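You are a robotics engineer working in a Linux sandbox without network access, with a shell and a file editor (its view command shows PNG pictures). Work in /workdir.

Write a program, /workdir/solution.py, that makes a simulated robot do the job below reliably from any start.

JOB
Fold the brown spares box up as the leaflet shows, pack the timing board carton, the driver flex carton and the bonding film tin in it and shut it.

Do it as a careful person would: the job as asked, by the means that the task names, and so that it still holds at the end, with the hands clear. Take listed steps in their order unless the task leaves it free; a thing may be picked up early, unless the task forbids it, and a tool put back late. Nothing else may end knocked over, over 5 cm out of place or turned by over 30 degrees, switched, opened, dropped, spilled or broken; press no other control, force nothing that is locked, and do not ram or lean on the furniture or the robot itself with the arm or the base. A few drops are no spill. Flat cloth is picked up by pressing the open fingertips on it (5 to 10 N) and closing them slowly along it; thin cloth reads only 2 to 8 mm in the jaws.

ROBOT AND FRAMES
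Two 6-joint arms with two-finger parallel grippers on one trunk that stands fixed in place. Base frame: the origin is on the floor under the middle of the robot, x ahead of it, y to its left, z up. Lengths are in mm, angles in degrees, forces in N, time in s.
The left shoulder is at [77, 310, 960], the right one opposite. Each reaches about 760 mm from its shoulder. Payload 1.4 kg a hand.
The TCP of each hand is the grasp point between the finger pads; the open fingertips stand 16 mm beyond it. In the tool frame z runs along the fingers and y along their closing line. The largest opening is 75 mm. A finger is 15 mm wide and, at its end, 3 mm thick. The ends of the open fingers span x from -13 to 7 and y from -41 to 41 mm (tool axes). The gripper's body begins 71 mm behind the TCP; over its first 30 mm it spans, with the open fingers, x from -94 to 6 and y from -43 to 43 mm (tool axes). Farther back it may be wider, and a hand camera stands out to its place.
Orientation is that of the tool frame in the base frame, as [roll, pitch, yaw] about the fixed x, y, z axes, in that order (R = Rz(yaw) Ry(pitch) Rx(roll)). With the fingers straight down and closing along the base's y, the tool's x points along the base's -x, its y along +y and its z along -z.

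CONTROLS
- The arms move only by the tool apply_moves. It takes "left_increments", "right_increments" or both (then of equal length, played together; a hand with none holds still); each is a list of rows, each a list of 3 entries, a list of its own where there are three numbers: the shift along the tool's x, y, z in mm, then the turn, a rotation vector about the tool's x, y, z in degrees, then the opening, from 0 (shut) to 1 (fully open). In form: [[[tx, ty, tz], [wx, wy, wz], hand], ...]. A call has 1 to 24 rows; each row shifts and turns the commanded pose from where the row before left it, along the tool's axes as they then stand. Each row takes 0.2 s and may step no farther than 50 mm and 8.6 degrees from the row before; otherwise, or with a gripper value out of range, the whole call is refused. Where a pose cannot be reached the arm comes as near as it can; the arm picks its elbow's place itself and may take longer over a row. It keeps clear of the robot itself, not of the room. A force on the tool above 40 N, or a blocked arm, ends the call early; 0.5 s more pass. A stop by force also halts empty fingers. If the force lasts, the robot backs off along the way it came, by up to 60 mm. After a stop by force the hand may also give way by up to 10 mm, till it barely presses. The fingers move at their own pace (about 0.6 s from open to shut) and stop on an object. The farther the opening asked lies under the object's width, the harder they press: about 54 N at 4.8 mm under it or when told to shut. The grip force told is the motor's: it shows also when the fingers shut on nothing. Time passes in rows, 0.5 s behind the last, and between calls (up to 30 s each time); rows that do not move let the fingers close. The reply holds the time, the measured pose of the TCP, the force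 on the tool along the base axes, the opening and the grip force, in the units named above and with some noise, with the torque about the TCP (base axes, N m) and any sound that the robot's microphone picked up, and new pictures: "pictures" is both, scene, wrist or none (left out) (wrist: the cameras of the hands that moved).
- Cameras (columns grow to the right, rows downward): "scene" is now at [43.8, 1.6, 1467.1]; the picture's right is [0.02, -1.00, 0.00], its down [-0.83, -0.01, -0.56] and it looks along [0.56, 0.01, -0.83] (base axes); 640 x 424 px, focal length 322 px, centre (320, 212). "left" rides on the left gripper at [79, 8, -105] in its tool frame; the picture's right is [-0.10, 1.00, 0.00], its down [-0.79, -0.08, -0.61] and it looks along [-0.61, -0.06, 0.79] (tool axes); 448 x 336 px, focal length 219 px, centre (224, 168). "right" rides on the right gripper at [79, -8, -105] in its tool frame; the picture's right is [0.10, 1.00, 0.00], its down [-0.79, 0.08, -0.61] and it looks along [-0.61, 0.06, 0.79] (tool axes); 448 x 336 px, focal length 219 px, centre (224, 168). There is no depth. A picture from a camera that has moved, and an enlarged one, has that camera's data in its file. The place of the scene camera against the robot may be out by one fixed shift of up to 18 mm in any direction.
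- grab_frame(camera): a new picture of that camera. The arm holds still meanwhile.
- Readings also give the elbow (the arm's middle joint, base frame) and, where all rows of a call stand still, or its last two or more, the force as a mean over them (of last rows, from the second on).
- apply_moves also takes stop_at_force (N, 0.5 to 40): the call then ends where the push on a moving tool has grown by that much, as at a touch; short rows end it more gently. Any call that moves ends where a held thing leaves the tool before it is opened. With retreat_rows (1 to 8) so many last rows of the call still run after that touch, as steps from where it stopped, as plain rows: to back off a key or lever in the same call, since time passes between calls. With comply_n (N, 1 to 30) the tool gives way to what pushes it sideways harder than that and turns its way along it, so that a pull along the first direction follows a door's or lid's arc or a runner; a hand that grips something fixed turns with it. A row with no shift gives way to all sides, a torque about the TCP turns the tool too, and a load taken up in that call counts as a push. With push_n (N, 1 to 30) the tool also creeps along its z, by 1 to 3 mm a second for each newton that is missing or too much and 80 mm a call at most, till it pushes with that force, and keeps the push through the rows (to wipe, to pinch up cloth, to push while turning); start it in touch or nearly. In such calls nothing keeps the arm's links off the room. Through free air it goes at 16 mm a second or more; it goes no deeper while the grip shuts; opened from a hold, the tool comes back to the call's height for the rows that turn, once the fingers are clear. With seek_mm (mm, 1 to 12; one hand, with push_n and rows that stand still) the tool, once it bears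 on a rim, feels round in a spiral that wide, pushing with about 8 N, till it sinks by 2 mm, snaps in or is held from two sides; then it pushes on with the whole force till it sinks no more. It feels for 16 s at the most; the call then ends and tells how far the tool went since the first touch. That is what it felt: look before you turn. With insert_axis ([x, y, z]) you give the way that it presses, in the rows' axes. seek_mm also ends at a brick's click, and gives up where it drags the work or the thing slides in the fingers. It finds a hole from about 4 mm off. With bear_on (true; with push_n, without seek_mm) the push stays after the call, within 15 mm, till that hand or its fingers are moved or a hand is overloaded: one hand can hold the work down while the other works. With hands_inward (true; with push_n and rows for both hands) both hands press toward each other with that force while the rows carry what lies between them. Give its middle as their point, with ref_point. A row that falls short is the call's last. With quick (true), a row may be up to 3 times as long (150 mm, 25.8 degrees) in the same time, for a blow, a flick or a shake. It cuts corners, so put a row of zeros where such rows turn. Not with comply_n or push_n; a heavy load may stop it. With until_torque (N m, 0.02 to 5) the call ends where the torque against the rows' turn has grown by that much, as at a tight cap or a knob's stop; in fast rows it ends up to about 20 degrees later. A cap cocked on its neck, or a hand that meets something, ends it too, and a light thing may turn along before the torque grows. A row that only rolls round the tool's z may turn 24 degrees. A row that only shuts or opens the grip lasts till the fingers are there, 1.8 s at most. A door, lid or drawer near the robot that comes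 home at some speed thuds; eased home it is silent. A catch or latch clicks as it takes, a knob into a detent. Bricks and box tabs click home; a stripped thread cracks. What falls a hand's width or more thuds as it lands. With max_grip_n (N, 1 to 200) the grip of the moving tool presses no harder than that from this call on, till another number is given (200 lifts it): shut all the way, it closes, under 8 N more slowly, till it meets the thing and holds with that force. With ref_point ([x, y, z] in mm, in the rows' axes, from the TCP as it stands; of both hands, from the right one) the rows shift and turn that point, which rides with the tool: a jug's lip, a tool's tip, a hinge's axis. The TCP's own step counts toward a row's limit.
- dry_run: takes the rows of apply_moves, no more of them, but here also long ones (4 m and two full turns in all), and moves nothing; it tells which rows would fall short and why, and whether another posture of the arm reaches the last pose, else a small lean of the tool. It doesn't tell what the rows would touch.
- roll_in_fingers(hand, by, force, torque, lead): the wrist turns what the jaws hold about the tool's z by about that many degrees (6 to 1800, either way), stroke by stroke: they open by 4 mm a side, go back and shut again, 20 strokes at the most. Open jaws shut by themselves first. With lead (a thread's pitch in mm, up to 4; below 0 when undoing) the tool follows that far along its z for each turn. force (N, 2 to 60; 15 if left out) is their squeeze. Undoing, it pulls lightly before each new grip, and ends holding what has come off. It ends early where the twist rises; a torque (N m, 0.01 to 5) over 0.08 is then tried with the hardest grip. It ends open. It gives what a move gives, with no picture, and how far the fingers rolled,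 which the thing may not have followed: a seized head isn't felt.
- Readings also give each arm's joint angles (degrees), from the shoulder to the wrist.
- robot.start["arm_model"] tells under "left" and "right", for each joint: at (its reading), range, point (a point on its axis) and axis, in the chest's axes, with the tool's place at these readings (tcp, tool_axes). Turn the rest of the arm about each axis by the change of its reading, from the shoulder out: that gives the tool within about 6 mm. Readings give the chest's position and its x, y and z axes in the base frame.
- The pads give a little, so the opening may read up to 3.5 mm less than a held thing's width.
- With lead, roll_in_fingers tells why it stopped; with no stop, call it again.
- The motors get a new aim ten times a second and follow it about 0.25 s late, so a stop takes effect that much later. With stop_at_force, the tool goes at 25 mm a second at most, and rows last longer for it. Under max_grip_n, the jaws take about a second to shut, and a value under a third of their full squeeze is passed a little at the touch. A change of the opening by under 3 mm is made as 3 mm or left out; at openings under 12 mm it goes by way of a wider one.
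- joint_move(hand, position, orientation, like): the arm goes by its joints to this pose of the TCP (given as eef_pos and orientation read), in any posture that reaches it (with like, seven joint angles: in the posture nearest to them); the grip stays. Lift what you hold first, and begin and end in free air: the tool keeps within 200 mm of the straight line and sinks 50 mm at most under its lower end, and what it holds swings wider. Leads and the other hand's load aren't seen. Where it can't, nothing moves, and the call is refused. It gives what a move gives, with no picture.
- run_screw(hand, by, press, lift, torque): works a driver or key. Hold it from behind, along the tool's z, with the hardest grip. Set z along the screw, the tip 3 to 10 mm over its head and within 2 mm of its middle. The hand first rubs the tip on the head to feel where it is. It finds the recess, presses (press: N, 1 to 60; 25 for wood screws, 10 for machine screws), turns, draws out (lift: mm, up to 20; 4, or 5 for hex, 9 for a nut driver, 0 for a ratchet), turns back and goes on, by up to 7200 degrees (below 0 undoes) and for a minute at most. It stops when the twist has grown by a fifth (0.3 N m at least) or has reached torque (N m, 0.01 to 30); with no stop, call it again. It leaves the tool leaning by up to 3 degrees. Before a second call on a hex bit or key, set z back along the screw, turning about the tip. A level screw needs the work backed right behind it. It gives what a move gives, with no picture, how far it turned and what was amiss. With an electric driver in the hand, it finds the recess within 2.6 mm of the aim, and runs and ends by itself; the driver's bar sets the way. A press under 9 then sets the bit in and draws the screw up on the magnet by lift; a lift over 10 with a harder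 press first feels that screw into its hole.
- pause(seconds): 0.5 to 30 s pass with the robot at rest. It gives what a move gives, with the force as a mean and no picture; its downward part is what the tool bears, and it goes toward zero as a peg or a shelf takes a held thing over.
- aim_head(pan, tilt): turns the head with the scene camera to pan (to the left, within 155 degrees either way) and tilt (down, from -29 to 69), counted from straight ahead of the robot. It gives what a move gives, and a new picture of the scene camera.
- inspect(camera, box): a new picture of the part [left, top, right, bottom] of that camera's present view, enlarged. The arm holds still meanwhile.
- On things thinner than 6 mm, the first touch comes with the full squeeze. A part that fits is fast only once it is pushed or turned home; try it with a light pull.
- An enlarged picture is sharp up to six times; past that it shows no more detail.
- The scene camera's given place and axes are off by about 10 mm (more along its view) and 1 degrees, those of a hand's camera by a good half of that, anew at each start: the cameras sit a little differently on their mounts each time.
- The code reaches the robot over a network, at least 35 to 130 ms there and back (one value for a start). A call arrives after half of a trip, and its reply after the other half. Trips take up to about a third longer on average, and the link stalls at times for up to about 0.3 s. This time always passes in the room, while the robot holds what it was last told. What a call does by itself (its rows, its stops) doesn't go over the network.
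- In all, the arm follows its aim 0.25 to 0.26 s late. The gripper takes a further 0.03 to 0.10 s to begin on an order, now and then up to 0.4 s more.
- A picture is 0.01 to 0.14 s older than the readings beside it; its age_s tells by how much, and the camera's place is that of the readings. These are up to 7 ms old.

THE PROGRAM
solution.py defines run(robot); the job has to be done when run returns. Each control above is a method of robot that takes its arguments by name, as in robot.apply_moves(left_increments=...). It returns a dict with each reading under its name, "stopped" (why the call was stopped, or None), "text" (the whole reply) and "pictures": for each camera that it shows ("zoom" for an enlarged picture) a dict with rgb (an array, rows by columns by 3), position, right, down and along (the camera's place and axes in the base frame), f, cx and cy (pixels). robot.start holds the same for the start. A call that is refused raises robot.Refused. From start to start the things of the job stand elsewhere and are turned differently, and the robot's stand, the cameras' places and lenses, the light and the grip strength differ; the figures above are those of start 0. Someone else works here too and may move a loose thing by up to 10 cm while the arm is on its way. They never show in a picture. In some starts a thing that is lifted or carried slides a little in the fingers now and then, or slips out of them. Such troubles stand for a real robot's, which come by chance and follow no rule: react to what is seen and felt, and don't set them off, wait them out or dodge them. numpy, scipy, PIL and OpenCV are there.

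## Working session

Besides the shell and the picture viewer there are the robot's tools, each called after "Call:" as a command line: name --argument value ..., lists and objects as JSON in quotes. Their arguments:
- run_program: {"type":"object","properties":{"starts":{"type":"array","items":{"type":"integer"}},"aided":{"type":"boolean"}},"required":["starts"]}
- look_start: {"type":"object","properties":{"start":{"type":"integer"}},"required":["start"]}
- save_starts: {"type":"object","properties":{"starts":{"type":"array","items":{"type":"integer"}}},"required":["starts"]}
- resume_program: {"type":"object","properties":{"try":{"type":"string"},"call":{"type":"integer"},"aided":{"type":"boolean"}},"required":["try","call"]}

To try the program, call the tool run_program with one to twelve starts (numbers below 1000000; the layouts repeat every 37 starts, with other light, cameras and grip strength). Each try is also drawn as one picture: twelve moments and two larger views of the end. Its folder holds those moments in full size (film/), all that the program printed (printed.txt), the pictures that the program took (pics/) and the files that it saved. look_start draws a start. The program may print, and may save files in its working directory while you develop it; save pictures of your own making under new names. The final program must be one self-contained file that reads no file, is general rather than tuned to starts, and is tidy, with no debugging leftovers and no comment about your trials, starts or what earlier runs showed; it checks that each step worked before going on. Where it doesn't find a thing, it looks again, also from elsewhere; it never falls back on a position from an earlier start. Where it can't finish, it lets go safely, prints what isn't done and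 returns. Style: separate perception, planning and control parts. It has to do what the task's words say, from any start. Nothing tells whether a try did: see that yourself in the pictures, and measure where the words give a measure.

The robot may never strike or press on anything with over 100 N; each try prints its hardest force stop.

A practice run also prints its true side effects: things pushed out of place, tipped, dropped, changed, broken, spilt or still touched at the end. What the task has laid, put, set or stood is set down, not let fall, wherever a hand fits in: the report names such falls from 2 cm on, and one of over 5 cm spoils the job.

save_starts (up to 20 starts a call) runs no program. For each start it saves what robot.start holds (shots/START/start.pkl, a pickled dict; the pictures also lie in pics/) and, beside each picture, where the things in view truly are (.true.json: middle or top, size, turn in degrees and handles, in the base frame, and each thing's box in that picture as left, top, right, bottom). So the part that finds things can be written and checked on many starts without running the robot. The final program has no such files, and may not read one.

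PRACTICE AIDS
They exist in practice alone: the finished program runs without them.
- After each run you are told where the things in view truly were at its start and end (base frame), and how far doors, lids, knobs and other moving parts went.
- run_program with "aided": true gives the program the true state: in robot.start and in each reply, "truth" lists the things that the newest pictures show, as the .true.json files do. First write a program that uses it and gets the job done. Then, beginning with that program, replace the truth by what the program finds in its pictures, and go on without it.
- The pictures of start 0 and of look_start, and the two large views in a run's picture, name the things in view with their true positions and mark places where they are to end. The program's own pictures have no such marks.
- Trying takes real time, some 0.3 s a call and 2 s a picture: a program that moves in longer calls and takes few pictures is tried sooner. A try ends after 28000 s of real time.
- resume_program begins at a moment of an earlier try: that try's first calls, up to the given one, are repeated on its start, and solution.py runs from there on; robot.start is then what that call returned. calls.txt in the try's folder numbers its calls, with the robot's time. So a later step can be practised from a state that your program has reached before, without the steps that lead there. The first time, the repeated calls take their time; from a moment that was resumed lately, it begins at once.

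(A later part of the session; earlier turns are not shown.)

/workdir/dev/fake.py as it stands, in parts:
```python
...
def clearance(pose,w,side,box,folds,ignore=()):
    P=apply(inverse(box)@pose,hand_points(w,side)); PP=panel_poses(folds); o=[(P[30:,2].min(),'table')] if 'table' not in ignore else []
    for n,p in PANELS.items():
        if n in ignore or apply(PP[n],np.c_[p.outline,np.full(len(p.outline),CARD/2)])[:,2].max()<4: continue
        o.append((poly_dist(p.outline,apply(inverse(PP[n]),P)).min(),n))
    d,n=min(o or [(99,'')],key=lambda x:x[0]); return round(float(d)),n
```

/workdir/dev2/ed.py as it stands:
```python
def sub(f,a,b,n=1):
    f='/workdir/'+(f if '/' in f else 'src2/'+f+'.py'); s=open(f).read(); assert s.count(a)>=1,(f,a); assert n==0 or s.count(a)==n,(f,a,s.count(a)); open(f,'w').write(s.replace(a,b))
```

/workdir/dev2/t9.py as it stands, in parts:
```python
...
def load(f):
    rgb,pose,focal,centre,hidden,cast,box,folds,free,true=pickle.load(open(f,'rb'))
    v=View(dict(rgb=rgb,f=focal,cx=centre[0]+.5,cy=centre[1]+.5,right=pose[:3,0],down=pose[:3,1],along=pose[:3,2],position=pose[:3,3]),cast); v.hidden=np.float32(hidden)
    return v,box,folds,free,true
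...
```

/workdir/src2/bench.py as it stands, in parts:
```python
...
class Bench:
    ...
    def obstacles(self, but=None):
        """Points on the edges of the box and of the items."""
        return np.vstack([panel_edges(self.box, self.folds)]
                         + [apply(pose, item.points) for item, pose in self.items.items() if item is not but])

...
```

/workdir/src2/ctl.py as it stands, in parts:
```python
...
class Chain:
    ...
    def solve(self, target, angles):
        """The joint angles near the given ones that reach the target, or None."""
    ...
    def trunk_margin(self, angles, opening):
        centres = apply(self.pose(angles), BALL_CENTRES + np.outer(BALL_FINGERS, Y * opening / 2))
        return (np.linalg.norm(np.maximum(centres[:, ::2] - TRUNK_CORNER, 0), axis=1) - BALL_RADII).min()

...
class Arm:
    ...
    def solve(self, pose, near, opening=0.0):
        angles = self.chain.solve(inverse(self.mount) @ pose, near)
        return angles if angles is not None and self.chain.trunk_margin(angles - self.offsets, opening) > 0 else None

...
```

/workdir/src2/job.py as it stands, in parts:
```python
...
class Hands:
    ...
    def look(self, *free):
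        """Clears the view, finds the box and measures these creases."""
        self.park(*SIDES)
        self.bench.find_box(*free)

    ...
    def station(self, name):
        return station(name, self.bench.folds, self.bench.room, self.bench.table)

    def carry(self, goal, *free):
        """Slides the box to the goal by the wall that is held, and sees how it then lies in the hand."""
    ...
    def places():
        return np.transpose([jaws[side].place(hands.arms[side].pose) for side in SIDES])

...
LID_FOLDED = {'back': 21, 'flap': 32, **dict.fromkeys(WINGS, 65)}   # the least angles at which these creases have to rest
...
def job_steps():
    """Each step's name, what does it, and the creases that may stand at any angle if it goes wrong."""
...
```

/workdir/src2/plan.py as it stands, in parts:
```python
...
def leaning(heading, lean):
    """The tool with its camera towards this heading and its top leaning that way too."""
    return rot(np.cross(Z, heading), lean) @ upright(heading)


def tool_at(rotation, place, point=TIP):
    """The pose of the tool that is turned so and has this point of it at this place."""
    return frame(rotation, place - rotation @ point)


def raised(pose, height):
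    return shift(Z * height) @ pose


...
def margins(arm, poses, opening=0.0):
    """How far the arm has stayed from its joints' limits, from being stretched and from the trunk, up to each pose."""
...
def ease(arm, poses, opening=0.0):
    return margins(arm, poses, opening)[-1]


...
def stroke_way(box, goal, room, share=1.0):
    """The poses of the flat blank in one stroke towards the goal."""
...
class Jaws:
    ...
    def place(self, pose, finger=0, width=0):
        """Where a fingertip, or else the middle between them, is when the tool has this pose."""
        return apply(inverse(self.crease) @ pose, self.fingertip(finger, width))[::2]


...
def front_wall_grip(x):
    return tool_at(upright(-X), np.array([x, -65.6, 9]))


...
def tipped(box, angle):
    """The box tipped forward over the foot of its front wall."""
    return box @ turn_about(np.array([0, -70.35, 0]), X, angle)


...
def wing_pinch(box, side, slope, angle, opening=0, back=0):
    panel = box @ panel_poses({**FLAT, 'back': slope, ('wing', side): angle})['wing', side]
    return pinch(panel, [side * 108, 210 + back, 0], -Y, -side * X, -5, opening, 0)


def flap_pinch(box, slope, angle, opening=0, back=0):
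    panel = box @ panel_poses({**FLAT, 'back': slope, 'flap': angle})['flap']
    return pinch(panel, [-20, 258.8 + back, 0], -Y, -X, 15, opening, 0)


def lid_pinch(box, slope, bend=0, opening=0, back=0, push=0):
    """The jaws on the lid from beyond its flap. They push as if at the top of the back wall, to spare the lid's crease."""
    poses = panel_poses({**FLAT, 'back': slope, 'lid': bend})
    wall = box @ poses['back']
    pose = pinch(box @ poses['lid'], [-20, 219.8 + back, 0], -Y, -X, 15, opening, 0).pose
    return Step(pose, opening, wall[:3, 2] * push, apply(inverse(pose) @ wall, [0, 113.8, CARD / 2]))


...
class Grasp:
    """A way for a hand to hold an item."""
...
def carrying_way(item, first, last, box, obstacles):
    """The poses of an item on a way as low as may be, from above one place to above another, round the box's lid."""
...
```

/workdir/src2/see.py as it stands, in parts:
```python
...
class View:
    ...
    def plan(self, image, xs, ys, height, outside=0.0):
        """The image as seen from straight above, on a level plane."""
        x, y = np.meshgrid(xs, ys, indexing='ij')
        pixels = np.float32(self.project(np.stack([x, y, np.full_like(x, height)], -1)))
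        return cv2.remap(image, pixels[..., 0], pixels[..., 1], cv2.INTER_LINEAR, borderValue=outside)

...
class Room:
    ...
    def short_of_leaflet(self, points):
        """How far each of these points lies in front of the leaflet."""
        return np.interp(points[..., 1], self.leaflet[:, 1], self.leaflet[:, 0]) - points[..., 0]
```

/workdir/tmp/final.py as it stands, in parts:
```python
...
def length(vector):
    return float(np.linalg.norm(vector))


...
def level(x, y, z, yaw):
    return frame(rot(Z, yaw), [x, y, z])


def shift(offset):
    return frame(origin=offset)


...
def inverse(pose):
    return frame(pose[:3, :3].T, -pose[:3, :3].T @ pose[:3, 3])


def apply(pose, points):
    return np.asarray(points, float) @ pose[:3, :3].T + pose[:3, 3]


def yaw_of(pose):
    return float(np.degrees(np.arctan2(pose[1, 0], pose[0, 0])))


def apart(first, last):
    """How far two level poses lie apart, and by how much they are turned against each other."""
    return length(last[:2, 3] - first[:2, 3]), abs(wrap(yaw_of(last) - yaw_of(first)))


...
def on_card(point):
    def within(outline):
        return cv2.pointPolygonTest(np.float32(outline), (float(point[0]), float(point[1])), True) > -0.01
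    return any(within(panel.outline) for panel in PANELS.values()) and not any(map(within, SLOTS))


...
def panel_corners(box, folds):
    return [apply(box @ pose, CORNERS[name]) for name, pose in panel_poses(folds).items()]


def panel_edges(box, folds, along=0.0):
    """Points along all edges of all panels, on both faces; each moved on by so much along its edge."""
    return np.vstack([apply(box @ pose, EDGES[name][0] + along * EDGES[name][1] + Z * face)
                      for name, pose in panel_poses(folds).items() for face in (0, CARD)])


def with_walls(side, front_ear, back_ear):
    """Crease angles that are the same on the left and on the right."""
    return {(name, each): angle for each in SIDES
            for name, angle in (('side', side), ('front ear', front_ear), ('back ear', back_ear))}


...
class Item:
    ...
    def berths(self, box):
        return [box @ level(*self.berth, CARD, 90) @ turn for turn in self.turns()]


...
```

```bash
cd /workdir; for r in runs/084_start* runs/082_start1[0-4]; do echo $r $(grep -E "prise_side:20[67]" $r/log.txt | grep miss | sed 's/.*t=[0-9]* //; s/([^)]*)//; s/\[[-0-9 ]*\] miss/m/; s/  */ /g' | tr '\n' ';'); done | cut -c6-330; grep -A3 "^--- 150" runs/084_start6/text.txt | cut -c1-900; cat dev2/fake.py
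```

```text
084_start15 |l m[-3 1 -0] F[5 0 -23] w66.5;Ls=40 |l m[-4 -3 1] F[6 1 -22] w61.2;Rs=2 |r m[9 0 -4] F[-6 1 -21] w59.2;Rs=9 |r m[6 -1 -4] F[-4 0 -19] w43.0;
084_start40
084_start50 |l m[-2 -1 3] F[6 0 -26] w68.2;Ls=42 |l m[-2 -3 4] F[4 1 -24] w63.4; |r m[1 -0 2] F[-3 0 -26] w67.2;Rs=41 |r m[3 -2 2] F[-5 1 -24] w62.0;
084_start54 |l m[-2 0 -1] F[4 0 -24] w65.1;Ls=41 |l m[-3 -2 -0] F[5 1 -23] w60.7; |r m[6 2 -1] F[-4 -0 -22] w62.9;Rs=40 |r m[8 1 1] F[-6 1 -22] w58.5;
084_start6 |l m[-2 1 -1] F[4 1 -22] w66.7;Ls=38 |l m[-4 0 -1] F[6 2 -20] w57.4; |r m[4 -0 -1] F[-4 0 -23] w63.9;Rs=14 |r m[16 -3 8] F[0 -1 -0] w53.0; |r m[7 3 -2] F[-6 1 -23] w59.8;Rs=51 |r m[9 3 1] F[-6 2 -21] w51.5;
084_start7 |l m[-7 3 1] F[5 0 -25] w62.7;Ls=40 |l m[-8 -1 3] F[6 1 -22] w58.1; |r m[6 2 -0] F[-5 1 -23] w63.1;Rs=39 |r m[8 -1 1] F[-6 1 -24] w59.3;
084_start8 |l m[-7 0 -2] F[5 1 -23] w61.5;Ls=14 |l m[-7 -1 -2] F[4 -1 -20] w47.9; |r m[4 2 0] F[-5 -0 -24] w62.2;Rs=14 |r m[18 -3 7] F[2 -1 -0] w52.6;
084_start88 |l m[-8 4 -1] F[6 1 -22] w60.2;Ls=36 |l m[-14 1 -1] F[4 -1 -18] w50.4; |r m[3 1 0] F[-5 1 -23] w66.7;Rs=38 |r m[9 -1 1] F[-4 -1 -21] w55.2;
082_start10 |l m[-3 1 1] F[6 2 -26] w66.3;Ls=9 |l m[1 -2 0] F[3 -0 -23] w50.1; |r m[4 0 0] F[-5 1 -23] w66.0;Rs=41 |r m[5 -2 2] F[-5 1 -23] w60.9;
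082_start11 |l m[-5 1 -2] F[5 1 -22] w61.8;Ls=36 |l m[-8 1 -1] F[7 1 -20] w53.4; |r m[3 4 0] F[-5 1 -23] w65.6;Rs=40 |r m[5 2 2] F[-3 -1 -21] w60.8;
082_start12 |l m[-3 1 0] F[4 1 -24] w66.3;Ls=40 |l m[-5 -1 1] F[3 -1 -22] w60.3; |r m[2 -0 -0] F[-4 1 -24] w66.9;Rs=39 |r m[7 -2 0] F[-5 2 -21] w57.9;
082_start13 |l m[-7 2 3] F[5 0 -26] w62.2;Ls=40 |l m[-8 -1 4] F[4 -1 -23] w57.4; |r m[3 2 -1] F[-4 2 -24] w66.0;Rs=40 |r m[4 -2 1] F[-5 2 -22] w61.0;
082_start14 |l m[-5 3 -1] F[5 0 -23] w63.4;Ls=40 |l m[-6 1 -0] F[6 1 -22] w59.0; |r m[5 -4 -1] F[-5 -0 -21] w63.7;Rs=40 |r m[7 -5 1] F[-5 3 -22] w59.0;
--- 150
clock: 247.1
left_eef_pos: [388.8, 117.4, 816.0]
left_orientation: [-147.3, 2.8, 178.7]
"""Kinematic stand-in: runs job steps with nominal perception; reports margins."""
import sys,pickle,json,glob,time; sys.path.insert(0,'/workdir/src2'); sys.dont_write_bytecode=True
import job,plan; from job import *
np.set_printoptions(precision=1,suppress=True,linewidth=200)
def _segd(a,b,c,d):
    t=np.linspace(0,1,8)[:,None]; P=a+(b-a)*t; Q=c+(d-c)*t
    return np.linalg.norm(P[:,None]-Q[None],axis=2).min()
def _caps(ch,q):
    pose,p,ax=ch.links(q); T=lambda v:apply(pose,v)
    return [(p[2],p[3],45),(p[3],p[4],55),(p[4],p[5],50),(p[5],T([-44,0,-96]),47),(T([-21,0,-70]),T([0,0,0]),16),(T([79,0,-105]),T([30,0,-120]),18)]
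def gap(arms,ql,qr):
    A=_caps(arms[LEFT].chain,ql);B=_caps(arms[RIGHT].chain,qr)
    G=np.array([[_segd(a[0],a[1],b[0],b[1])-a[2]-b[2] for b in B] for a in A])
    return round(G.min()),tuple(map(int,np.unravel_index(G.argmin(),G.shape)))
def who():
    f=sys._getframe(2)
    while f.f_back and (f.f_code.co_filename.endswith(('ctl.py','fake.py')) or f.f_code.co_name in('go','approach','park','press_on','let_up')): f=f.f_back
    return f'{f.f_code.co_name}:{f.f_lineno}'
class FakeRig(Rig):
    def play(self,paths,**o):
        for k in range(max(map(len,paths.values()))):
            n=1
            for side,path in paths.items():
                a=self.arms[side]; st=path[min(k,len(path)-1)]; c=a.command_for(st); n=max(n,a.rows_needed(c)); a.command=c
                a.reading=a.command-(a.lead+a.trim+a.chain.torques(st.angles,st.point,st.push)/STIFFNESS)
                a.width=max(float(st.opening),self.held.get(side,0))
                if st.opening>self.held.get(side,0)+5: self.held[side]=0
                for q in (a.command,a.reading):
                    m=np.minimum(q-a.chain.low,a.chain.high-q); self.low('joint',round(m.min(),1),a.hand[0]+str(m.argmin())); self.low('elbow',round(q[2]),a.hand[0])
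                    self.low('trunk',round(a.chain.trunk_margin(q,st.opening)),a.hand[0])
                self.low('table',apply(a.aim,cuboid((-94,6),(-43,43),(-71,-101)).tolist()+CAMERA_ARM.tolist())[:,2].min()-740,a.hand[0])
                if self.bench.room: self.low('leaf',self.bench.room.short_of_leaflet(np.vstack(a.solids()[2:])).min(),a.hand[0])
            L,R=self.arms[LEFT],self.arms[RIGHT]
            if length(L.aim[:3,3]-R.aim[:3,3])<350: self.low('gap',*min(gap(self.arms,L.command,R.command),gap(self.arms,L.reading,R.reading)))
            self.clock+=.2*n
        self.clock+=.7; self.clicks+=1
    def low(self,k,v,w):
        if k not in self.worst or v<self.worst[k][0]: self.worst[k]=(v,w,who())
    def settle(self,*a,**k): pass
    def steer(self,side,*steps,**k): self.move(side,*steps,stride=6)
    def wait(self,s): self.clock+=s
    def synchronise(self,s): pass
    def grip(self,side,f,t,w): self.held[side]=t; self.move(side,Step(opening=0))
    def check_grip(self,*a): pass
    def hand_view(self,s): return None
    def report(self,tag):
        lim=dict(joint=6,elbow=38,trunk=15,table=25,gap=12,leaf=30)
        print(f'{tag[:22]:22s} t={self.clock:.0f}',' '.join(f'{k}={float(v):.0f}:{w}@{c}'.replace(', ',',') for k,(v,w,c) in sorted(self.worst.items()) if v<lim[k])); self.worst={}
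class FakeBench(Bench):
    def find_box(s,*a,**k): pass
    def box_has_moved(s): return False
    def find_item(s,i): return True
    def spot_item(s,*a): return True
class R:
    def __init__(s,st): s.start=st
LEAF={}
def fake(n,leaf=None):
    st=pickle.load(open(f'/workdir/shots/{n}/start.pkl','rb')); h=Hands(R(st)); g=h.rig; g.__class__=FakeRig; g.worst={}; g.held={}; b=g.bench=h.bench; b.__class__=FakeBench
    T=json.load(open(glob.glob(f'/workdir/shots/{n}/pics/*scene.true.json')[0])); T=T if isinstance(T,list) else T['things']; T={t['name']:t for t in T}
    P=lambda t:level(*t['centre'][:2],740,t['yaw'])
    b.box=P(T['brown spares box']); b.items={i:P(T[i.name]) for i in ITEMS}
    p=st['pictures']['scene']; b.room=Room(View(p,colour_cast(p)),740); e=b.room.edge
    x=leaf or {2:646,4:690,5:690,7:666,15:640,17:694}.get(n,e+500); b.room.leaflet=np.array([[x,-200],[x,200.]])
    job.item_candidates=lambda v,i,t:[b.items[i][:3,3]]
    h.go({s:Step(parking_pose(s,740)) for s in SIDES}); g.worst={}; g.clock=0
    return h
if __name__=='__main__':
    first,last=int(sys.argv[1]),int(sys.argv[2])
    for n in map(int,sys.argv[3:]):
        h=fake(n); print('== start',n,h.bench.room.edge,h.bench.room.leaflet[0,0])
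        for name,step,_ in job_steps()[first:last]:
            t=time.time()
            try: step(h)
            except Trouble as e: print('  TROUBLE',name,e); import traceback; print([f'{f.name}:{f.lineno}' for f in traceback.extract_tb(e.__traceback__)]); break
            h.rig.report(name)
```

```bash
cd /workdir; cat > dev2/t17.py <<'E'
import re,glob,numpy as np
rows=[]
for f in sorted(glob.glob('/workdir/runs/08[24]_start*/log.txt')+glob.glob('/workdir/runs/079_start*/log.txt')):
    A={}; seq={'l':[],'r':[]}
    for l in open(f):
        if l.startswith('STEP 7'): break
        for k,v in re.findall(r'(\w+)=(-?\d+)',l): A[k]=int(v)
        if ' set_sides:' in l and '|l' in l and '|r' in l and A.get('Ls',0)>120 :
            for h,p in re.findall(r'\|([lr]) \[(.*?)\]',l):
                x,y,z=map(float,p.split()); seq[h].append((86.5-abs(x),z,A[h.upper()+'s'],A.get(h.upper()+'fe',0)))
    for h,s in seq.items():
        if not s: continue
        s=np.array(s); a=np.degrees(np.arctan2(s[:,0],s[:,1]-1.35))+90
        print(f[-20:-8],h,'first',s[0,:3],'%.0f'%a[0],'last dz %.0f dx %.0f da %.1f'%(s[0,1]-s[-1,1],s[-1,0]-s[0,0],a[-1]-a[0]),s[-1,2:]) if s[-1,3]<-33 or s[-1,3]>-22 else 0
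        rows+=[(s[0,1]-r[1],r[0]-s[0,0],b-a[0],b,r[2],r[3]) for r,b in zip(s[1:],a[1:])]
R=np.array(rows); R=R[R[:,5]>-50]
for name,cols in (('dz',[0]),('dz,dx',[0,1]),('da',[2]),('a',[3]),('a,da',[2,3]),('all',[0,1,3])):
    M=np.c_[R[:,cols],np.ones(len(R))]; c=np.linalg.lstsq(M,R[:,5],rcond=None)[0]; print(name,c.round(2),'rms ear',np.std(M@c-R[:,5]).round(2))
print(np.std(R[:,5]),np.percentile(R[:,2],[25,50,75,90]))
E
python3 dev2/t17.py
```

```text
/082_start12 l first [ 19.5  21.  137. ] 135 last dz 5 dx 5 da 14.3 [151. -42.]
/082_start13 l first [ 21.5  23.  137. ] 135 last dz 6 dx 5 da 14.6 [152. -43.]
/084_start15 r first [ 25.5  25.  137. ] 137 last dz 4 dx 3 da 8.3 [145. -20.]
/084_start50 l first [ 18.5  21.  137. ] 133 last dz 9 dx 7 da 24.1 [159. -70.]
s/084_start7 l first [ 22.5  23.  137. ] 136 last dz 7 dx 5 da 15.9 [152. -43.]
dz [-4.74 -5.42] rms ear 3.96
dz,dx [-3.43 -2.83  0.22] rms ear 3.56
da [-2.48  0.87] rms ear 3.42
a [ -1.94 258.14] rms ear 4.31
a,da [-2.08 -0.45 61.81] rms ear 3.36
all [-2.96 -2.59 -0.31 42.05] rms ear 3.54
6.383105621402934 [ 9.42988737 10.50986221 11.25174868 12.70404695]
```

```bash
cd /workdir/dev2; python3 - <<'E'
from ed import sub
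sub('job','''    def places():
        return np.transpose([jaws[side].place(hands.arms[side].pose) for side in SIDES])
''','''    def places():
        return np.transpose([jaws[side].place(hands.arms[side].pose) for side in SIDES])

    def slopes():
        x, z = places()
        return np.degrees(np.arctan2(z - CARD / 2, x))
''')
sub('job','first, forces, end = places()[1], np.full','first, forces, end = slopes(), np.full')
sub('job','''        sunk = first - places()[1]
        forces = np.clip(forces + 1.5 * (sunk < 3.2) - 4 * (sunk > 3.9), 4, 22)''','''        bent = slopes() - first
        forces = np.clip(forces + 1.5 * (bent < 9.8) - 4 * (bent > 11.2), 4, 22)''')
E
cat > t18.py <<'E'
from fake import *
import h as hh
H,_,_=pickle.load(open('/workdir/runs/084_start40/s4.pkl','rb')); b=H.bench
print(b.box[:3,3],yaw_of(b.box),b.room.edge,b.room.leaflet[::25,0]); goal=H.station('sides'); print(goal[:3,3])
for s,a in H.arms.items(): print(a.offsets,a.sightings,apply(a.mount,a.chain.points[0]))
way=stroke_way(b.box,goal,b.room,0.3)
for x,y in DRAG_SPOTS:
  for sd in SIDES:
    track=np.array([apply(box,[sd*x,y,CARD]) for box in way]); out=[]
    for side,arm in H.arms.items():
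        t=(arm.chain.points[0]-track.mean(0))*[1,1,0]; poses=[tool_at(leaning(t/length(t),20),p) for p in track]
        out+=[ease(arm,poses),ease(arm,[shift(-20*X-7*Z)@p for p in poses])]
    print(sd*x,y,track[0],track[-1],np.array(out),b.room.short_of_leaflet(track).min())
E
python3 t18.py; for r in ../runs/0{79,82,84}_start*; do grep -h "STEP 0\|STEP 4" $r/log.txt | sed 's/.*(/(/' | tr '\n' ' '; done
```

```text
[403.4 171.8 744.6] -98.93356589073726 230.0 [998. 998. 874. 694. 714. 742. 770. 802.]
[370.    0.  744.6]
[-0.5  0.  -0.3  2.5  0.6  1.4] 12 [ 66.2 300.7 918.3]
[ 0.1 -0.6 -0.4 -2.1 -1.8 -0.6] 10 [  53.8 -300.7  919.9]
-68 -149 [266.8 262.1 747.3] [255.3 217.7 747.3] [-inf -inf -inf -inf] 521.0504609819673
68 -149 [245.6 127.8 747.3] [240.4  82.5 747.3] [-inf -inf  2.7 -inf] 497.5603794670509
-110 -98 [323.7 295.7 747.3] [310.5 253.9 747.3] [-inf -inf -inf -inf] 476.540868613566
110 -98 [289.5  78.3 747.3] [286.6  35.2 747.3] [ 7.4 -inf 31.6 11.9] 438.6640475689784
-110 92 [511.4 266.2 747.3] [499.4 233.2 747.3] [67.7 68.  -inf -inf] 280.60518247478376
110 92 [477.2  48.8 747.3] [475.4  14.5 747.3] [48.3 55.  23.6 32.9] 242.56935964367273
-105 168 [585.7 249.4 747.3] [574.4 220.  747.3] [38.2 47.4 -inf -inf] 200.06914658571213
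105 168 [553.   42.  747.3] [551.5  11.2 747.3] [10.8 24.3 -inf -inf] 166.4769452881501
-105 208 [625.2 243.2 747.3] [614.2 215.6 747.3] [13.6 27.9 -inf -inf] 158.6428818119815
105 208 [592.6  35.8 747.3] [591.3   6.9 747.3] [-inf -inf -inf -inf] 125.57862775271622
-54 264 [672.6 184.1 747.3] [664.3 158.8 747.3] [-inf -inf -inf -inf] 93.5223010346757
54 264 [655.8  77.4 747.3] [652.5  51.5 747.3] [-inf -inf -inf -inf] 76.45138770093854
(442,23,-69)  (382,-5,-88)  (379,-12,-109)  (385,3,-91)  (458,55,93)  (377,4,-92)  (317,114,-81)  (355,4,-91)  (407,166,-100)  (374,15,-90)  (348,131,-126)  (375,8,-92)  (351,27,-99)  (367,15,-92)  (358,32,-69)  (368,2,-87)  (398,56,-127)  (358,4,-90)  (467,71,-112)  (384,4,-90)  (407,56,-94)  (375,8,-90)  (482,83,-76)  (364,1,-91)  (464,73,-88)  (377,-5,-91)  (416,112,-110)  (374,2,-92)  (490,150,-57)  (383,9,-88)  (382,76,-124)  (382,2,-91)  (364,15,-115)  (361,-2,-93)  (407,166,-100)  (407,166,-100)  (482,83,-76)  (365,-3,-91)  (458,55,93)  (377,10,-91)  (489,118,-54)  (390,-2,-89)  (457,12,97)  (364,8,-91)  (494,120,98)  (371,6,-90)  (464,73,-88)  (378,-5,-91)  
```

```bash
cd /workdir/dev2; nproc; cat > t19.py <<'E'
from fake import *
import h as hh
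H,_,_=pickle.load(open('/workdir/runs/084_start50/s12.pkl','rb')); b=H.bench; b.items={ITEMS[i]:p for i,p in b.items.items()}
item=ITEMS[0]; place=b.items[item]; print(b.box[:3,3],yaw_of(b.box),place[:3,3],yaw_of(place),apply(inverse(b.box),place[:3,3]),{k:round(v) for k,v in b.folds.items() if k in LID_FOLDED})
ob=b.obstacles(but=item)
for side,yaw,lean in product((LEFT,),(0,180),(0,15,-15)):
    g=Grasp(side,item,yaw,lean); arm=H.arms[side]
    for t in item.berths(b.box):
        way=[raised(place,50),*carrying_way(item,place,t,b.box,ob)[::2],t]
        print(yaw,lean,round(apart(place,t)[1]),'clear',round(g.clearance(place,ob)),round(g.clearance(t,ob)),'ease',np.array([ease(arm,[p@g.pose],75) for p in (place,t)]),margins(arm,[p@g.pose for p in way],75)[::2])
print([p[:3,3].round().tolist() for p in way][::2])
E
python3 t19.py
```

```text
2
[436.5 -22.1 742.1] -55.82565386928878 [503.3 305.5 742.1] 89.82835007881839 [-233.5  239.3    0. ] {'back': 29, 'flap': 51, ('wing', 1): 90, ('wing', -1): 91}
0 0 56 clear 34 -2 ease [32.4 15.3] [27.5 27.5 24.4 19.9 16.1 12.7 11.  11.  11.  11. ]
0 0 124 clear 34 -2 ease [32.4 30.3] [27.5 27.5 27.5 27.5 27.5 27.5 27.5 27.5 27.5 25.9 21.4]
0 15 56 clear 57 -2 ease [26.2  8.7] [26.1 23.1 17.3 12.2  7.9  4.3  2.7  2.7  2.7  2.7]
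0 15 124 clear 57 -2 ease [26.2 38.8] [26.1 26.1 26.1 26.1 26.1 26.1 26.1 26.1 26.1 26.1 26.1]
0 -15 56 clear 3 -5 ease [33.2 20.9] [25.5 25.5 25.5 25.5 23.3 20.3 18.4 18.4 18.4 18.4]
0 -15 124 clear 3 -5 ease [33.2 17.5] [25.5 25.3 17.1 12.8 12.5 12.5 12.5 12.5 12.5 12.5  8.9]
180 0 56 clear 43 -2 ease [34.5 30.3] [27.2 27.2 27.2 27.2 27.2 27.2 27.2 27.2 25.9 21.4]
180 0 124 clear 43 -2 ease [34.5 15.3] [27.2 22.8 -inf -inf -inf -inf -inf -inf -inf -inf -inf]
180 15 56 clear 26 -2 ease [28.3 38.8] [26.7 26.7 26.7 26.7 26.7 26.7 26.7 26.7 26.7 26.7]
180 15 124 clear 26 -2 ease [28.3  8.7] [26.7 16.1 -inf -inf -inf -inf -inf -inf -inf -inf -inf]
180 -15 56 clear 62 -5 ease [32.  17.5] [24.4 24.4 24.4 24.4 24.4 24.4 24.4 22.4 14.6  8.9]
180 -15 124 clear 62 -5 ease [32.  20.9] [24.4 24.4  3.6 -inf -inf -inf -inf -inf -inf -inf -inf]
[[503.0, 306.0, 792.0], [490.0, 291.0, 762.0], [465.0, 261.0, 762.0], [439.0, 231.0, 762.0], [413.0, 201.0, 762.0], [388.0, 172.0, 762.0], [362.0, 142.0, 762.0], [349.0, 110.0, 799.0], [375.0, 72.0, 800.0], [401.0, 34.0, 800.0], [413.0, 15.0, 745.0]]
```

```bash
cd /workdir/dev2; python3 - <<'E'
from ed import sub
sub('job','''    bench.folds.update(front=90, top=90, inner=90)
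    hands.look('front')''','''    bench.folds.update(with_walls(90, 90, 87), front=90, top=90, inner=90)
    hands.look('front')''')
sub('plan','if clearance > 0:','if clearance > -3:')
sub('blank',"(92, 46), (-44, 2)","(92, 46), (-41, 2)")
sub('blank',"(50, 46), (36, 32)","(50, 46), (35, 32)")
sub('blank',"(46, 46), (36, -22)","(46, 46), (35, -22)")
sub('plan','''        if track[:, 0].min() > max(room.edge + 20, 260) and (side * track[:, 1]).max() < 40:
''','''        crossing = max(0.0, (side * track[:, 1]).max() - 40)     # into the other arm's half
        if track[:, 0].min() > max(room.edge + 20, 260) and crossing < 100:
''')
sub('plan','''                choices[side].append((min(margin, 15), track, poses))
    best, stroke = 0, None
    for (left_margin, left_track, left_poses), (right_margin, right_track, right_poses) in product(*choices.values()):
        gap = (left_track - right_track)[:, 1].min()
        score = min(gap, 220) + 3 * min(left_margin, right_margin)
''','''                choices[side].append((min(margin, 15) - crossing / 3, track, poses))
    best, stroke = 0, None
    for (left_merit, left_track, left_poses), (right_merit, right_track, right_poses) in product(*choices.values()):
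        gap = (left_track - right_track)[:, 1].min()
        score = min(gap, 220) + 3 * min(left_merit, right_merit)
''')
E
cat > mc.py <<'E'
"""Monte Carlo over real rooms and calibrations with shaken layouts: mc.py first last seed0 n"""
from fake import *
import h as hh, traceback, re
RUNS=[r for r in sorted(glob.glob('/workdir/runs/0[78][294]_start*')) if glob.glob(r+'/s3.pkl') and r[-20:].split('/')[-1][:3] in('079','082','084')]
def truth(H,T):
    b=T['brown spares box']; return b
def make(seed,shake=1.0):
    rng=np.random.default_rng(seed); run=RUNS[seed%len(RUNS)]
    H,_,T=pickle.load(open(run+'/s3.pkl','rb')); g,b=H.rig,H.bench
    g.__class__=FakeRig; b.__class__=FakeBench; g.worst={}; g.held={}; g.bench=b; g.ignored=[]
    off=b.box[:2,3]-T['brown spares box']['centre'][:2]; box0=b.box
    for _ in range(200):
        b.box=level(*(box0[:2,3]+shake*rng.uniform(-50,50,2)),b.table,yaw_of(box0)+shake*rng.uniform(-25,25)+180*(rng.random()<.15*shake))
        c=np.vstack(panel_corners(b.box,FLAT))
        if b.room.short_of_leaflet(c).min()>3 and c[:,0].min()>b.room.edge-25: break
    else: b.box=box0
    ob=panel_edges(b.box,FLAT); b.items={}
    for i in ITEMS:
        t=T[i.name]
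        for k in range(400):
            p=level(*(np.array(t['centre'][:2])+off+shake*rng.uniform(-60,60,2)*(1+k/200)),b.table,t['yaw']+shake*rng.uniform(-25,25)); q=apply(p,i.points)
            others=np.vstack([ob]+[apply(pp,o.points) for o,pp in b.items.items()])
            if np.linalg.norm(q[:,None,:2]-others[:,:2],axis=2).min()>22 and not on_card(apply(inverse(b.box),p[:3,3])) and q[:,0].min()>b.room.edge+15: break
        b.items[i]=p
    job.item_candidates=lambda v,i,t,e:[b.items[i][:3,3]]
    for a in H.arms.values(): a.sightings=12
    offs={k:(rng.uniform(-5,5,2),rng.uniform(-2,2)) for k in STATIONS}
    def station(name,folds,room,table):
        s=plan.station(name,folds,room,table); d,y=offs[name]; return level(*(s[:2,3]+d),table,yaw_of(s)+y)
    job.station=station
    return H,run
def desc(b): return f"{b.box[:2,3].round()} {yaw_of(b.box):.0f} "+' '.join(f"{p[:2,3].round()}{yaw_of(p):.0f}" for p in b.items.values())
if __name__=='__main__':
  which=eval(sys.argv[1])
  for seed in (eval(sys.argv[2])):
    H,run=make(seed); b=H.bench; first=desc(b); t=time.time(); notes=[]; JS=job_steps()
    for k,(name,step,_) in enumerate(JS):
        if k<4: continue
        if k not in which:
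            if k==13: b.folds=dict(TRAY); b.box=H.station('front')
            continue
        try: step(H)
        except Trouble as e: notes.append(f"TROUBLE {name}: {e} {[f'{f.name}:{f.lineno}' for f in traceback.extract_tb(e.__traceback__)][1:4]} now {desc(b)}"); break
        g=H.rig; lim=dict(joint=0,elbow=28,trunk=0,table=8,gap=0,leaf=5)
        notes+=[f'{k}={float(v):.0f}:{w}@{c}'.replace(', ',',') for k,(v,w,c) in sorted(g.worst.items()) if v<lim[k]]; g.worst={}
    print(seed,run[-11:],f'{time.time()-t:.0f}s',*([f'edge {b.room.edge:.0f} leaf {b.room.leaflet[80:120,0].min():.0f}',first]+notes if notes else ['ok']),flush=True)
E
export OMP_NUM_THREADS=1 OPENBLAS_NUM_THREADS=1; timeout 500 python3 mc.py 'range(30)' 'range(0,4)' 2>&1 | cut -c1-400
```

```text
0 /079_start0 21s ok
1 /079_start1 20s ok
2 079_start17 21s ok
3 /079_start2 20s ok
```

```bash
cd /workdir/dev2; export OMP_NUM_THREADS=1 OPENBLAS_NUM_THREADS=1; (timeout 560 python3 mc.py 'range(30)' 'range(4,100,2)' > ../tmp/mc_a.txt 2>&1 &) ; timeout 560 python3 mc.py 'range(30)' 'range(5,100,2)' > ../tmp/mc_b.txt 2>&1; cat ../tmp/mc_[ab].txt | grep -c ok$; cat ../tmp/mc_[ab].txt | grep -v ok$ | sed 's/  */ /g; s/\. / /g; s/\.]/]/g' | cut -c1-420
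```

```text
37
8 082_start10 34s edge 246 leaf 746 [394 103] -136 [463 347]-106 [ 381 -224]-112 [ 488 -228]-89 TROUBLE fold the back wall and the lid: the left hand cannot reach [305 20 855] ['fold_lid:402', 'fold_wing:446', 'move:326'] now [ 474 -106] 22 [463 347]-106 [ 340 -260]-112 [ 488 -228]-89
36 082_start14 20s edge 226 leaf 746 [424 70] -67 [478 433]-90 [ 397 -142]-107 [ 521 -140]-79 elbow=19:r@drag:154
11 082_start13 19s edge 294 leaf 810 [507 62] -94 [527 303]-75 [ 456 -165]-113 [ 558 -212]-97 TROUBLE fold the back wall and the lid: the left hand cannot reach [303 12 856] ['fold_lid:402', 'fold_wing:446', 'move:326'] now [ 476 -109] 24 [520 340]-75 [ 460 -280]-113 [ 558 -212]-97
```

```bash
cd /workdir/dev2; export OMP_NUM_THREADS=1 OPENBLAS_NUM_THREADS=1; cat > t20.py <<'E'
from mc import *
def parts(arm,poses,op):
    out=np.full(3,99.); q=arm.chain.zero
    for p in poses:
        q=arm.chain.solve(inverse(arm.mount)@p,q)
        if q is None: return np.full(3,-99.)
        r=q-arm.offsets; out=np.minimum(out,[min(*(q-arm.chain.low),*(arm.chain.high-q),*(r-arm.chain.low),*(arm.chain.high-r)),min(q[2],r[2])-30,arm.chain.trunk_margin(r,op)])
    return out
def seqs(box):
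    S={}
    for s in SIDES:
        at=partial(wing_pinch,box,s); S['wing%d'%s]=[(LEFT,[at(45,0,44,back=85).pose,at(45,0,44).pose],44),(LEFT,[at(45,0).pose]+[at(50,a).pose for a in (0,40,80,120,140,160)],3),(LEFT,[at(45,90,18).pose,at(45,90,18,back=85).pose],18)]
    at=partial(flap_pinch,box); S['flap']=[(LEFT,[at(45,0,50,back=45).pose,at(45,0,50).pose],50),(LEFT,[at(max(45-a/2,12),a).pose for a in (0,30,66,90,108)]+[at(55,44).pose,at(38,52,20,back=40).pose],10)]
    S['back']=[(LEFT,[lid_pinch(tipped(box,27),0,opening=60,back=80).pose,lid_pinch(tipped(box,27),0).pose],60),(LEFT,[lid_pinch(box,42).pose,lid_pinch(box,70).pose,lid_pinch(box,90,-6).pose,lid_pinch(box,48,back=85).pose],20),(RIGHT,[box@front_wall_grip(-30),tipped(box,27)@front_wall_grip(-30)],9)]
    return S
Hs=[make(k,0)[0] for k in range(len(RUNS))]
print([(int(H.bench.room.leaflet[80:120,0].min()),H.station('lid')[:2,3].round().tolist()) for H in Hs][:24])
for x,y,yaw in eval(sys.argv[1]):
    res={}
    for H in Hs:
        for k,v in seqs(level(x,y,H.bench.table,yaw)).items(): res.setdefault(k,[]).append(np.min([parts(H.arms[s],p,op) for s,p,op in v],0))
    print((x,y,yaw),*[f'{k}{np.min(v,0).round().astype(int)}' for k,v in res.items()],'%.0f'%np.vstack(panel_corners(level(x,y,0,yaw),TRAY))[:,0].max())
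E
python3 t20.py '[(478,-105,22),(470,-105,22),(486,-105,22),(494,-105,22),(478,-120,22),(486,-120,22),(478,-105,16),(478,-105,28),(490,-120,26),(486,-115,18),(500,-125,22)]'
```

```text
[(798, [480.0, -110.0]), (726, [480.0, -110.0]), (690, [480.0, -110.0]), (630, [480.0, -110.0]), (698, [480.0, -110.0]), (686, [480.0, -110.0]), (662, [480.0, -110.0]), (754, [480.0, -110.0]), (746, [480.0, -110.0]), (714, [480.0, -110.0]), (750, [480.0, -110.0]), (810, [480.0, -110.0]), (746, [480.0, -110.0]), (726, [480.0, -110.0]), (766, [480.0, -110.0]), (738, [480.0, -110.0]), (650, [480.0, -110.0]), (694, [480.0, -110.0]), (810, [480.0, -110.0]), (690, [480.0, -110.0]), (794, [480.0, -110.0]), (662, [480.0, -110.0]), (746, [480.0, -110.0]), (746, [480.0, -110.0])]
(478, -105, 22) wing-1[10 76  2] wing1[13 28 99] flap[ 3 23 69] back[13 12 70] 586
(470, -105, 22) wing-1[11 78 -5] wing1[13 32 99] flap[ 4 27 62] back[15 19 65] 578
(486, -105, 22) wing-1[ 8 74  9] wing1[12 23 99] flap[ 2 19 76] back[ 9  4 76] 594
(494, -105, 22) wing-1[ 7 72 17] wing1[12 17 99] flap[ 0 15 83] back[  0 -14  82] 602
(478, -120, 22) wing-1[12 73  3] wing1[14 26 99] flap[ 0 17 69] back[ 9  6 70] 586
(486, -120, 22) wing-1[11 71 10] wing1[14 21 99] flap[-2 12 76] back[ 5 -2 76] 594
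(478, -105, 16) wing-1[-99 -99 -99] wing1[ 5  0 99] flap[ 5 21 87] back[14 13 88] 582
(478, -105, 28) wing-1[ 20  79 -10] wing1[21 44 99] flap[ 1 24 52] back[-99 -99 -99] 589
(490, -120, 26) wing-1[18 73  5] wing1[19 32 99] flap[-99 -99 -99] back[-99 -99 -99] 600
(486, -115, 18) wing-1[ 1 69 20] wing1[ 8  2 99] flap[ 0 13 88] back[ 8  2 88] 591
(500, -125, 22) wing-1[ 9 67 23] wing1[14  9 99] flap[-99 -99 -99] back[-99 -99 -99] 608
```

```bash
cd /workdir/dev2; export OMP_NUM_THREADS=1 OPENBLAS_NUM_THREADS=1; cat > t21.py <<'E'
import sys; sys.argv=['','[]']
from t20 import *
for k in (8,11):
    H=Hs[k]; box=level(476,-107,H.bench.table,23); at=partial(wing_pinch,box,LEFT)
    print([parts(H.arms[LEFT],[at(45,0).pose,at(50,a/2).pose,at(50,a).pose],3)[2].round() for a in range(0,161,20)], [ [H.arms[LEFT].chain.trunk_margin(H.arms[LEFT].chain.solve(inverse(H.arms[LEFT].mount)@at(s,a).pose,H.arms[LEFT].solve(at(45,0).pose,H.arms[LEFT].chain.zero))-H.arms[LEFT].offsets,3).round() for a in range(0,161,20)] for s in (50,55)], parts(H.arms[LEFT],[at(45,0).pose,at(45,90,18).pose,at(45,90,18,back=85).pose],18))
for H in Hs:
    print(*['%3.0f'%min(np.min([parts(H.arms[s],p,op) for s,p,op in v]) for v in seqs(level(x,-102,H.bench.table,22)).values()) for x in range(466,503,4)])
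E
python3 t21.py 2>&1 | sed 's/np.float64//g' | tail -26; grep -h "fold_lid.*|r" ../runs/08[24]_start*/log.txt | head -0; for r in ../runs/08[24]_start*; do grep -m1 "raise_back" $r/log.txt | grep -o "([^)]*)" | head -1; done | tr '\n' ' '
```

```text
[(12.0), (12.0), (12.0), (12.0), (12.0), (12.0), (12.0), (12.0), (12.0)] [[(25.0), (53.0), (86.0), (113.0), (113.0), (104.0), (100.0), (102.0), (109.0)], [(39.0), (65.0), (97.0), (122.0), (130.0), (122.0), (118.0), (120.0), (126.0)]] [18.8 93.2  6.7]
[(13.0), (13.0), (13.0), (13.0), (13.0), (13.0), (13.0), (13.0), (13.0)] [[(26.0), (53.0), (86.0), (117.0), (124.0), (112.0), (104.0), (102.0), (105.0)], [(39.0), (65.0), (96.0), (126.0), (141.0), (129.0), (122.0), (120.0), (122.0)]] [17.8 91.3  8.6]
  5   7   7   6   5   5   4   3   2   1
  6   9  11  10  10   9   9   8   7   3
  4   8   9   9   8   8   7   6   5   5
  4   7  10  10   9   8   8   7   6   6
 -1   1   4   7   8   4  -2 -99 -99 -99
  2   5   8  10  10   9   9   8   7   7
  3   7   8   7   6   6   5   4   4   3
 -2   1   5   6   5   5   4   3   3   2
 -8  -5  -1   2   6   6   6   5   5   4
  5   8  11  11  10   9   4  -1 -10 -99
  4   8   8   8   7   6   6   5   4   3
 -5  -2   2   5   5   5   4   3   2   2
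  6   9  10   9   9   8   8   7   6   5
  1   4   8   9   9   8   8   7   6   6
  5   9  11  11  10  10   9   8   7   2
  8  10  10   9   8   8   7   6   6   5
  2   5   4   4   3   2   1   1  -0  -2
 -0   2   5   8  10   9   9   7   2  -5
 -5  -1   2   6   5   4   4   3   2   1
  5   8  10   9   8   8   7   7   6   5
 10  10   9   9   8   7   7   6   5   4
 -4  -0   3   7   6   5   5   4   3   3
  1   5   8   9   8   8   7   7   6   4
  6   9   9   9   8   8   7   6   5   5
(470,-113,22,tilt 27) (494,-113,22,tilt 26) (484,-108,23,tilt 26) (468,-117,22,tilt 26) (486,-117,22,tilt 26) (481,-118,22,tilt 26) (488,-105,23,tilt 26) (491,-116,22,tilt 26) (474,-123,21,tilt 26) (471,-120,22,tilt 26) (487,-108,23,tilt 26) (493,-121,22,tilt 27) (474,-111,23,tilt 26) (485,-112,22,tilt 26) (487,-122,21,tilt 26) 
```

```bash
cd /workdir/dev2; export OMP_NUM_THREADS=1 OPENBLAS_NUM_THREADS=1; python3 - <<'E'
from ed import sub
sub('plan','''def counter_hold(''','''def lid_station(arm, usual):
    """The box's pose, near the usual one, in which the hand on the lid stays clear of the trunk and within its reach."""
    def margin(box):
        steps = (wing_pinch(box, LEFT, 45, 0, 44, 85), wing_pinch(box, LEFT, 45, 90, 18, 85), flap_pinch(box, 12, 108),
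                 lid_pinch(tipped(box, 27), 0, opening=60, back=80))
        return min(ease(arm, [step.pose], step.opening) for step in steps)

    boxes = [shift(X * offset) @ usual for offset in range(-8, 17, 4)]
    return boxes[1 + ndimage.minimum_filter1d([max(margin(box), -20) for box in boxes], 3)[1:-1].argmax()]


def counter_hold(''')
sub('job',"hands.carry(hands.station('lid'))","hands.carry(lid_station(hands.arms[LEFT], hands.station('lid')))")
E
cat > t21.py <<'E'
import sys; sys.argv=['','[]']
from t20 import *
for H in Hs:
    b=lid_station(H.arms[LEFT],plan.station('lid',TRAY,H.bench.room,H.bench.table))
    print(b[0,3],*['%3.0f'%min(np.min([parts(H.arms[s],p,op) for s,p,op in v]) for v in seqs(shift(X*d)@b).values()) for d in (-8,-4,0,4,8)],end=' | ')
E
python3 t21.py 2>&1 | tail -1;  (timeout 500 python3 mc.py 'range(30)' '[8]+list(range(44,200,2))' > ../tmp/mc_a.txt 2>&1 &) ; timeout 500 python3 mc.py 'range(30)' '[11]+list(range(45,200,2))' > ../tmp/mc_b.txt 2>&1; cat ../tmp/mc_[ab].txt | grep -c ok$; cat ../tmp/mc_[ab].txt | grep -v ok$ | sed 's/  */ /g; s/\. / /g; s/\.]/]/g' | cut -c1-420
```

```text
474.0   5   7   6   5   5 | 474.0   6   9  10  10   9 | 474.0   4   8   9   8   8 | 474.0   4   8  10   9   8 | 474.0  -1   1   4   7   9 | 474.0   2   5   8  10   9 | 474.0   3   7   7   6   6 | 474.0  -2   2   5   5   5 | 474.0  -8  -5  -1   2   6 | 474.0   5   8  11  10  10 | 474.0   5   8   8   7   6 | 474.0  -5  -2   2   5   5 | 474.0   6   9   9   9   8 | 474.0   1   4   8   9   8 | 474.0   5   9  11  10  10 | 474.0   8  10   9   8   8 | 474.0   2   4   4   3   2 | 474.0  -0   2   5   8   9 | 474.0  -5  -1   2   5   4 | 474.0   5   8   9   8   8 | 474.0  10   9   9   8   7 | 474.0  -4  -0   3   6   6 | 474.0   1   5   8   8   8 | 474.0   6   9   9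   8   8 | 29
8 082_start10 15s edge 246 leaf 746 [394 103] -136 [463 347]-106 [ 381 -224]-112 [ 488 -228]-89 TROUBLE fold the back wall and the lid: the left hand cannot reach [301 20 855] ['fold_lid:402', 'fold_wing:446', 'move:326'] now [ 470 -106] 22 [463 347]-106 [ 340 -260]-112 [ 488 -228]-89
While setting the bonding film tin aside: there is no way to take the bonding film tin where it has to go.
While setting the bonding film tin aside: there is no way to take the bonding film tin where it has to go.
While setting the bonding film tin aside: there is no way to take the bonding film tin where it has to go.
While setting the bonding film tin aside: there is no way to take the bonding film tin where it has to go.
44 /084_start6 48s edge 266 leaf 794 [434 100] -58 [446 421]-101 [ 467 -105]-77 [582 -85]-111 TROUBLE draw the blank into place: the bonding film tin is in the way ['draw_into_place:141', 'make_way:511'] now [434 100] -58 [446 421]-101 [ 500 -260]-77 [582 -85]-111
46 /084_start8 30s edge 234 leaf 746 [535 75] 86 [504 324]-82 [ 326 -147]-87 [ 461 -122]-65 elbow=26:r@drag:154
50 079_start17 23s edge 190 leaf 690 [482 92] 96 [359 288]-108 [ 292 -266]-110 [ 517 -274]-105 elbow=17:l@drag:154
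52 /079_start3 22s edge 234 leaf 698 [384 204] -81 [448 417]100 [ 344 -141]-94 [ 481 -145]-106 TROUBLE fold the back wall and the lid: the left hand cannot reach [299 20 857] ['fold_lid:402', 'fold_wing:446', 'move:326'] now [ 470 -104] 23 [448 417]100 [ 340 -260]-94 [ 520 -240]-106
72 /079_start0 18s edge 282 leaf 798 [457 20] -68 [458 288]-107 [ 464 -259]-125 [ 587 -295]-80 elbow=15:r@drag:154
74 079_start17 27s edge 190 leaf 690 [493 61] 102 [398 273]-111 [ 315 -198]-84 [ 460 -207]-90 elbow=16:l@drag:154
11 082_start13 18s edge 294 leaf 810 [507 62] -94 [527 303]-75 [ 456 -165]-113 [ 558 -212]-97 TROUBLE fold the back wall and the lid: the left hand cannot reach [299 12 856] ['fold_lid:402', 'fold_wing:446', 'move:326'] now [ 472 -109] 24 [520 340]-75 [ 460 -280]-113 [ 558 -212]-97
59 082_start13 18s edge 294 leaf 810 [499 117] -95 [498 326]-111 [ 451 -186]-118 [ 521 -257]-98 TROUBLE fold the back wall and the lid: the left hand cannot reach [301 15 856] ['fold_lid:402', 'fold_wing:446', 'move:326'] now [ 471 -109] 23 [498 326]-111 [ 400 -280]-118 [ 521 -257]-98
61 082_start16 20s edge 230 leaf 726 [399 143] -100 [448 408]-77 [ 404 -177]-73 [ 524 -122]-94 TROUBLE fold the back wall and the lid: the left hand cannot reach [296 19 858] ['fold_lid:402', 'fold_wing:446', 'move:326'] now [ 469 -101] 24 [448 408]-77 [ 400 -280]-73 [ 520 -240]-94
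65 084_start40 28s edge 230 leaf 694 [448 171] -105 [473 410]96 [ 318 -105]-70 [ 434 -104]-94 elbow=23:r@drag:154
69 /084_start7 19s edge 158 leaf 662 [473 12] 115 [414 282]-84 [ 315 -327]-58 [ 505 -238]-76 TROUBLE fold the back wall and the lid: the left hand cannot reach [300 15 856] ['fold_lid:402', 'fold_wing:446', 'move:326'] now [ 470 -110] 22 [420 340]-84 [ 315 -327]-58 [ 500 -300]-76
71 084_start88 22s edge 226 leaf 746 [432 83] -74 [420 378]-91 [ 382 -121]-105 [ 508 -124]-62 elbow=15:r@drag:154
While setting the driver flex carton aside: there is no way to take the driver flex carton where it has to go.
While setting the driver flex carton aside: there is no way to take the driver flex carton where it has to go.
While setting the driver flex carton aside: there is no way to take the driver flex carton where it has to go.
While setting the driver flex carton aside: there is no way to take the driver flex carton where it has to go.
75 /079_start2 9s edge 158 leaf 630 [355 142] -59 [304 362]-102 [ 207 -116]-51 [393 -96]-56 TROUBLE draw the blank into place: the driver flex carton is in the way ['draw_into_place:141', 'make_way:511'] now [355 142] -59 [304 362]-102 [ 207 -116]-51 [393 -96]-56
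```

```bash
cd /workdir/dev2; export OMP_NUM_THREADS=1 OPENBLAS_NUM_THREADS=1; python3 - <<'E'
from ed import sub
sub('plan','''        steps = (wing_pinch(box, LEFT, 45, 0, 44, 85), wing_pinch(box, LEFT, 45, 90, 18, 85), flap_pinch(box, 12, 108),
                 lid_pinch(tipped(box, 27), 0, opening=60, back=80))
        return min(ease(arm, [step.pose], step.opening) for step in steps)
''','''        ways = ([wing_pinch(box, LEFT, 45, 0, 44, 85)], [wing_pinch(box, LEFT, 45, angle, 18, 85) for angle in (0, 90)],
                [flap_pinch(box, *angles) for angles in ((45, 0), (12, 66), (12, 108))],
                [lid_pinch(tipped(box, 27), 0, opening=60, back=back) for back in (80, 0)])
        return min(ease(arm, [step.pose for step in way], way[-1].opening) for way in ways)
''')
sub('plan','(0, 15, -15)):','(0, 15, -15, 30, -30)):')
E
python3 t21.py 2>&1 | tail -1; cat > t22.py <<'E'
from mc import *
H=make(11,0)[0]; arm=H.arms[LEFT]
for x in (470,478,486):
    box=level(x,-105,H.bench.table,22)
    ways = ([wing_pinch(box, LEFT, 45, 0, 44, 85)], [wing_pinch(box, LEFT, 45, angle, 18, 85) for angle in (0, 90)],
                [flap_pinch(box, *angles) for angles in ((45, 0), (12, 66), (12, 108))],
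                [lid_pinch(tipped(box, 27), 0, opening=60, back=back) for back in (80, 0)])
    print([margins(arm, [step.pose for step in way], way[-1].opening) for way in ways])
E
python3 t22.py
```

```text
474.0   5   7   6   5   5 | 474.0   6   9  10  10   9 | 474.0   4   8   9   8   8 | 474.0   4   8  10   9   8 | 474.0  -1   1   4   7   9 | 474.0   2   5   8  10   9 | 474.0   3   7   7   6   6 | 474.0  -2   2   5   5   5 | 474.0  -8  -5  -1   2   6 | 474.0   5   8  11  10  10 | 474.0   5   8   8   7   6 | 474.0  -5  -2   2   5   5 | 474.0   6   9   9   9   8 | 474.0   1   4   8   9   8 | 474.0   5   9  11  10  10 | 474.0   8  10   9   8   8 | 474.0   2   4   4   3   2 | 474.0  -0   2   5   8   9 | 474.0  -5  -1   2   5   4 | 474.0   5   8   9   8   8 | 474.0  10   9   9   8   7 | 474.0  -4  -0   3   6   6 | 474.0   1   5   8   8   8 | 474.0   6   9   9   8   8 | [array([12.9]), array([12.9, 12.9]), array([36.1, 36.1,  7.9]), array([20.1, 20.1])]
[array([11.7]), array([11.7, 11.7]), array([37.9, 37.9,  6.8]), array([21.8, 21.8])]
[array([10.5]), array([10.5, 10.5]), array([39.6, 39.6,  5.6]), array([23.6, 23.6])]
```

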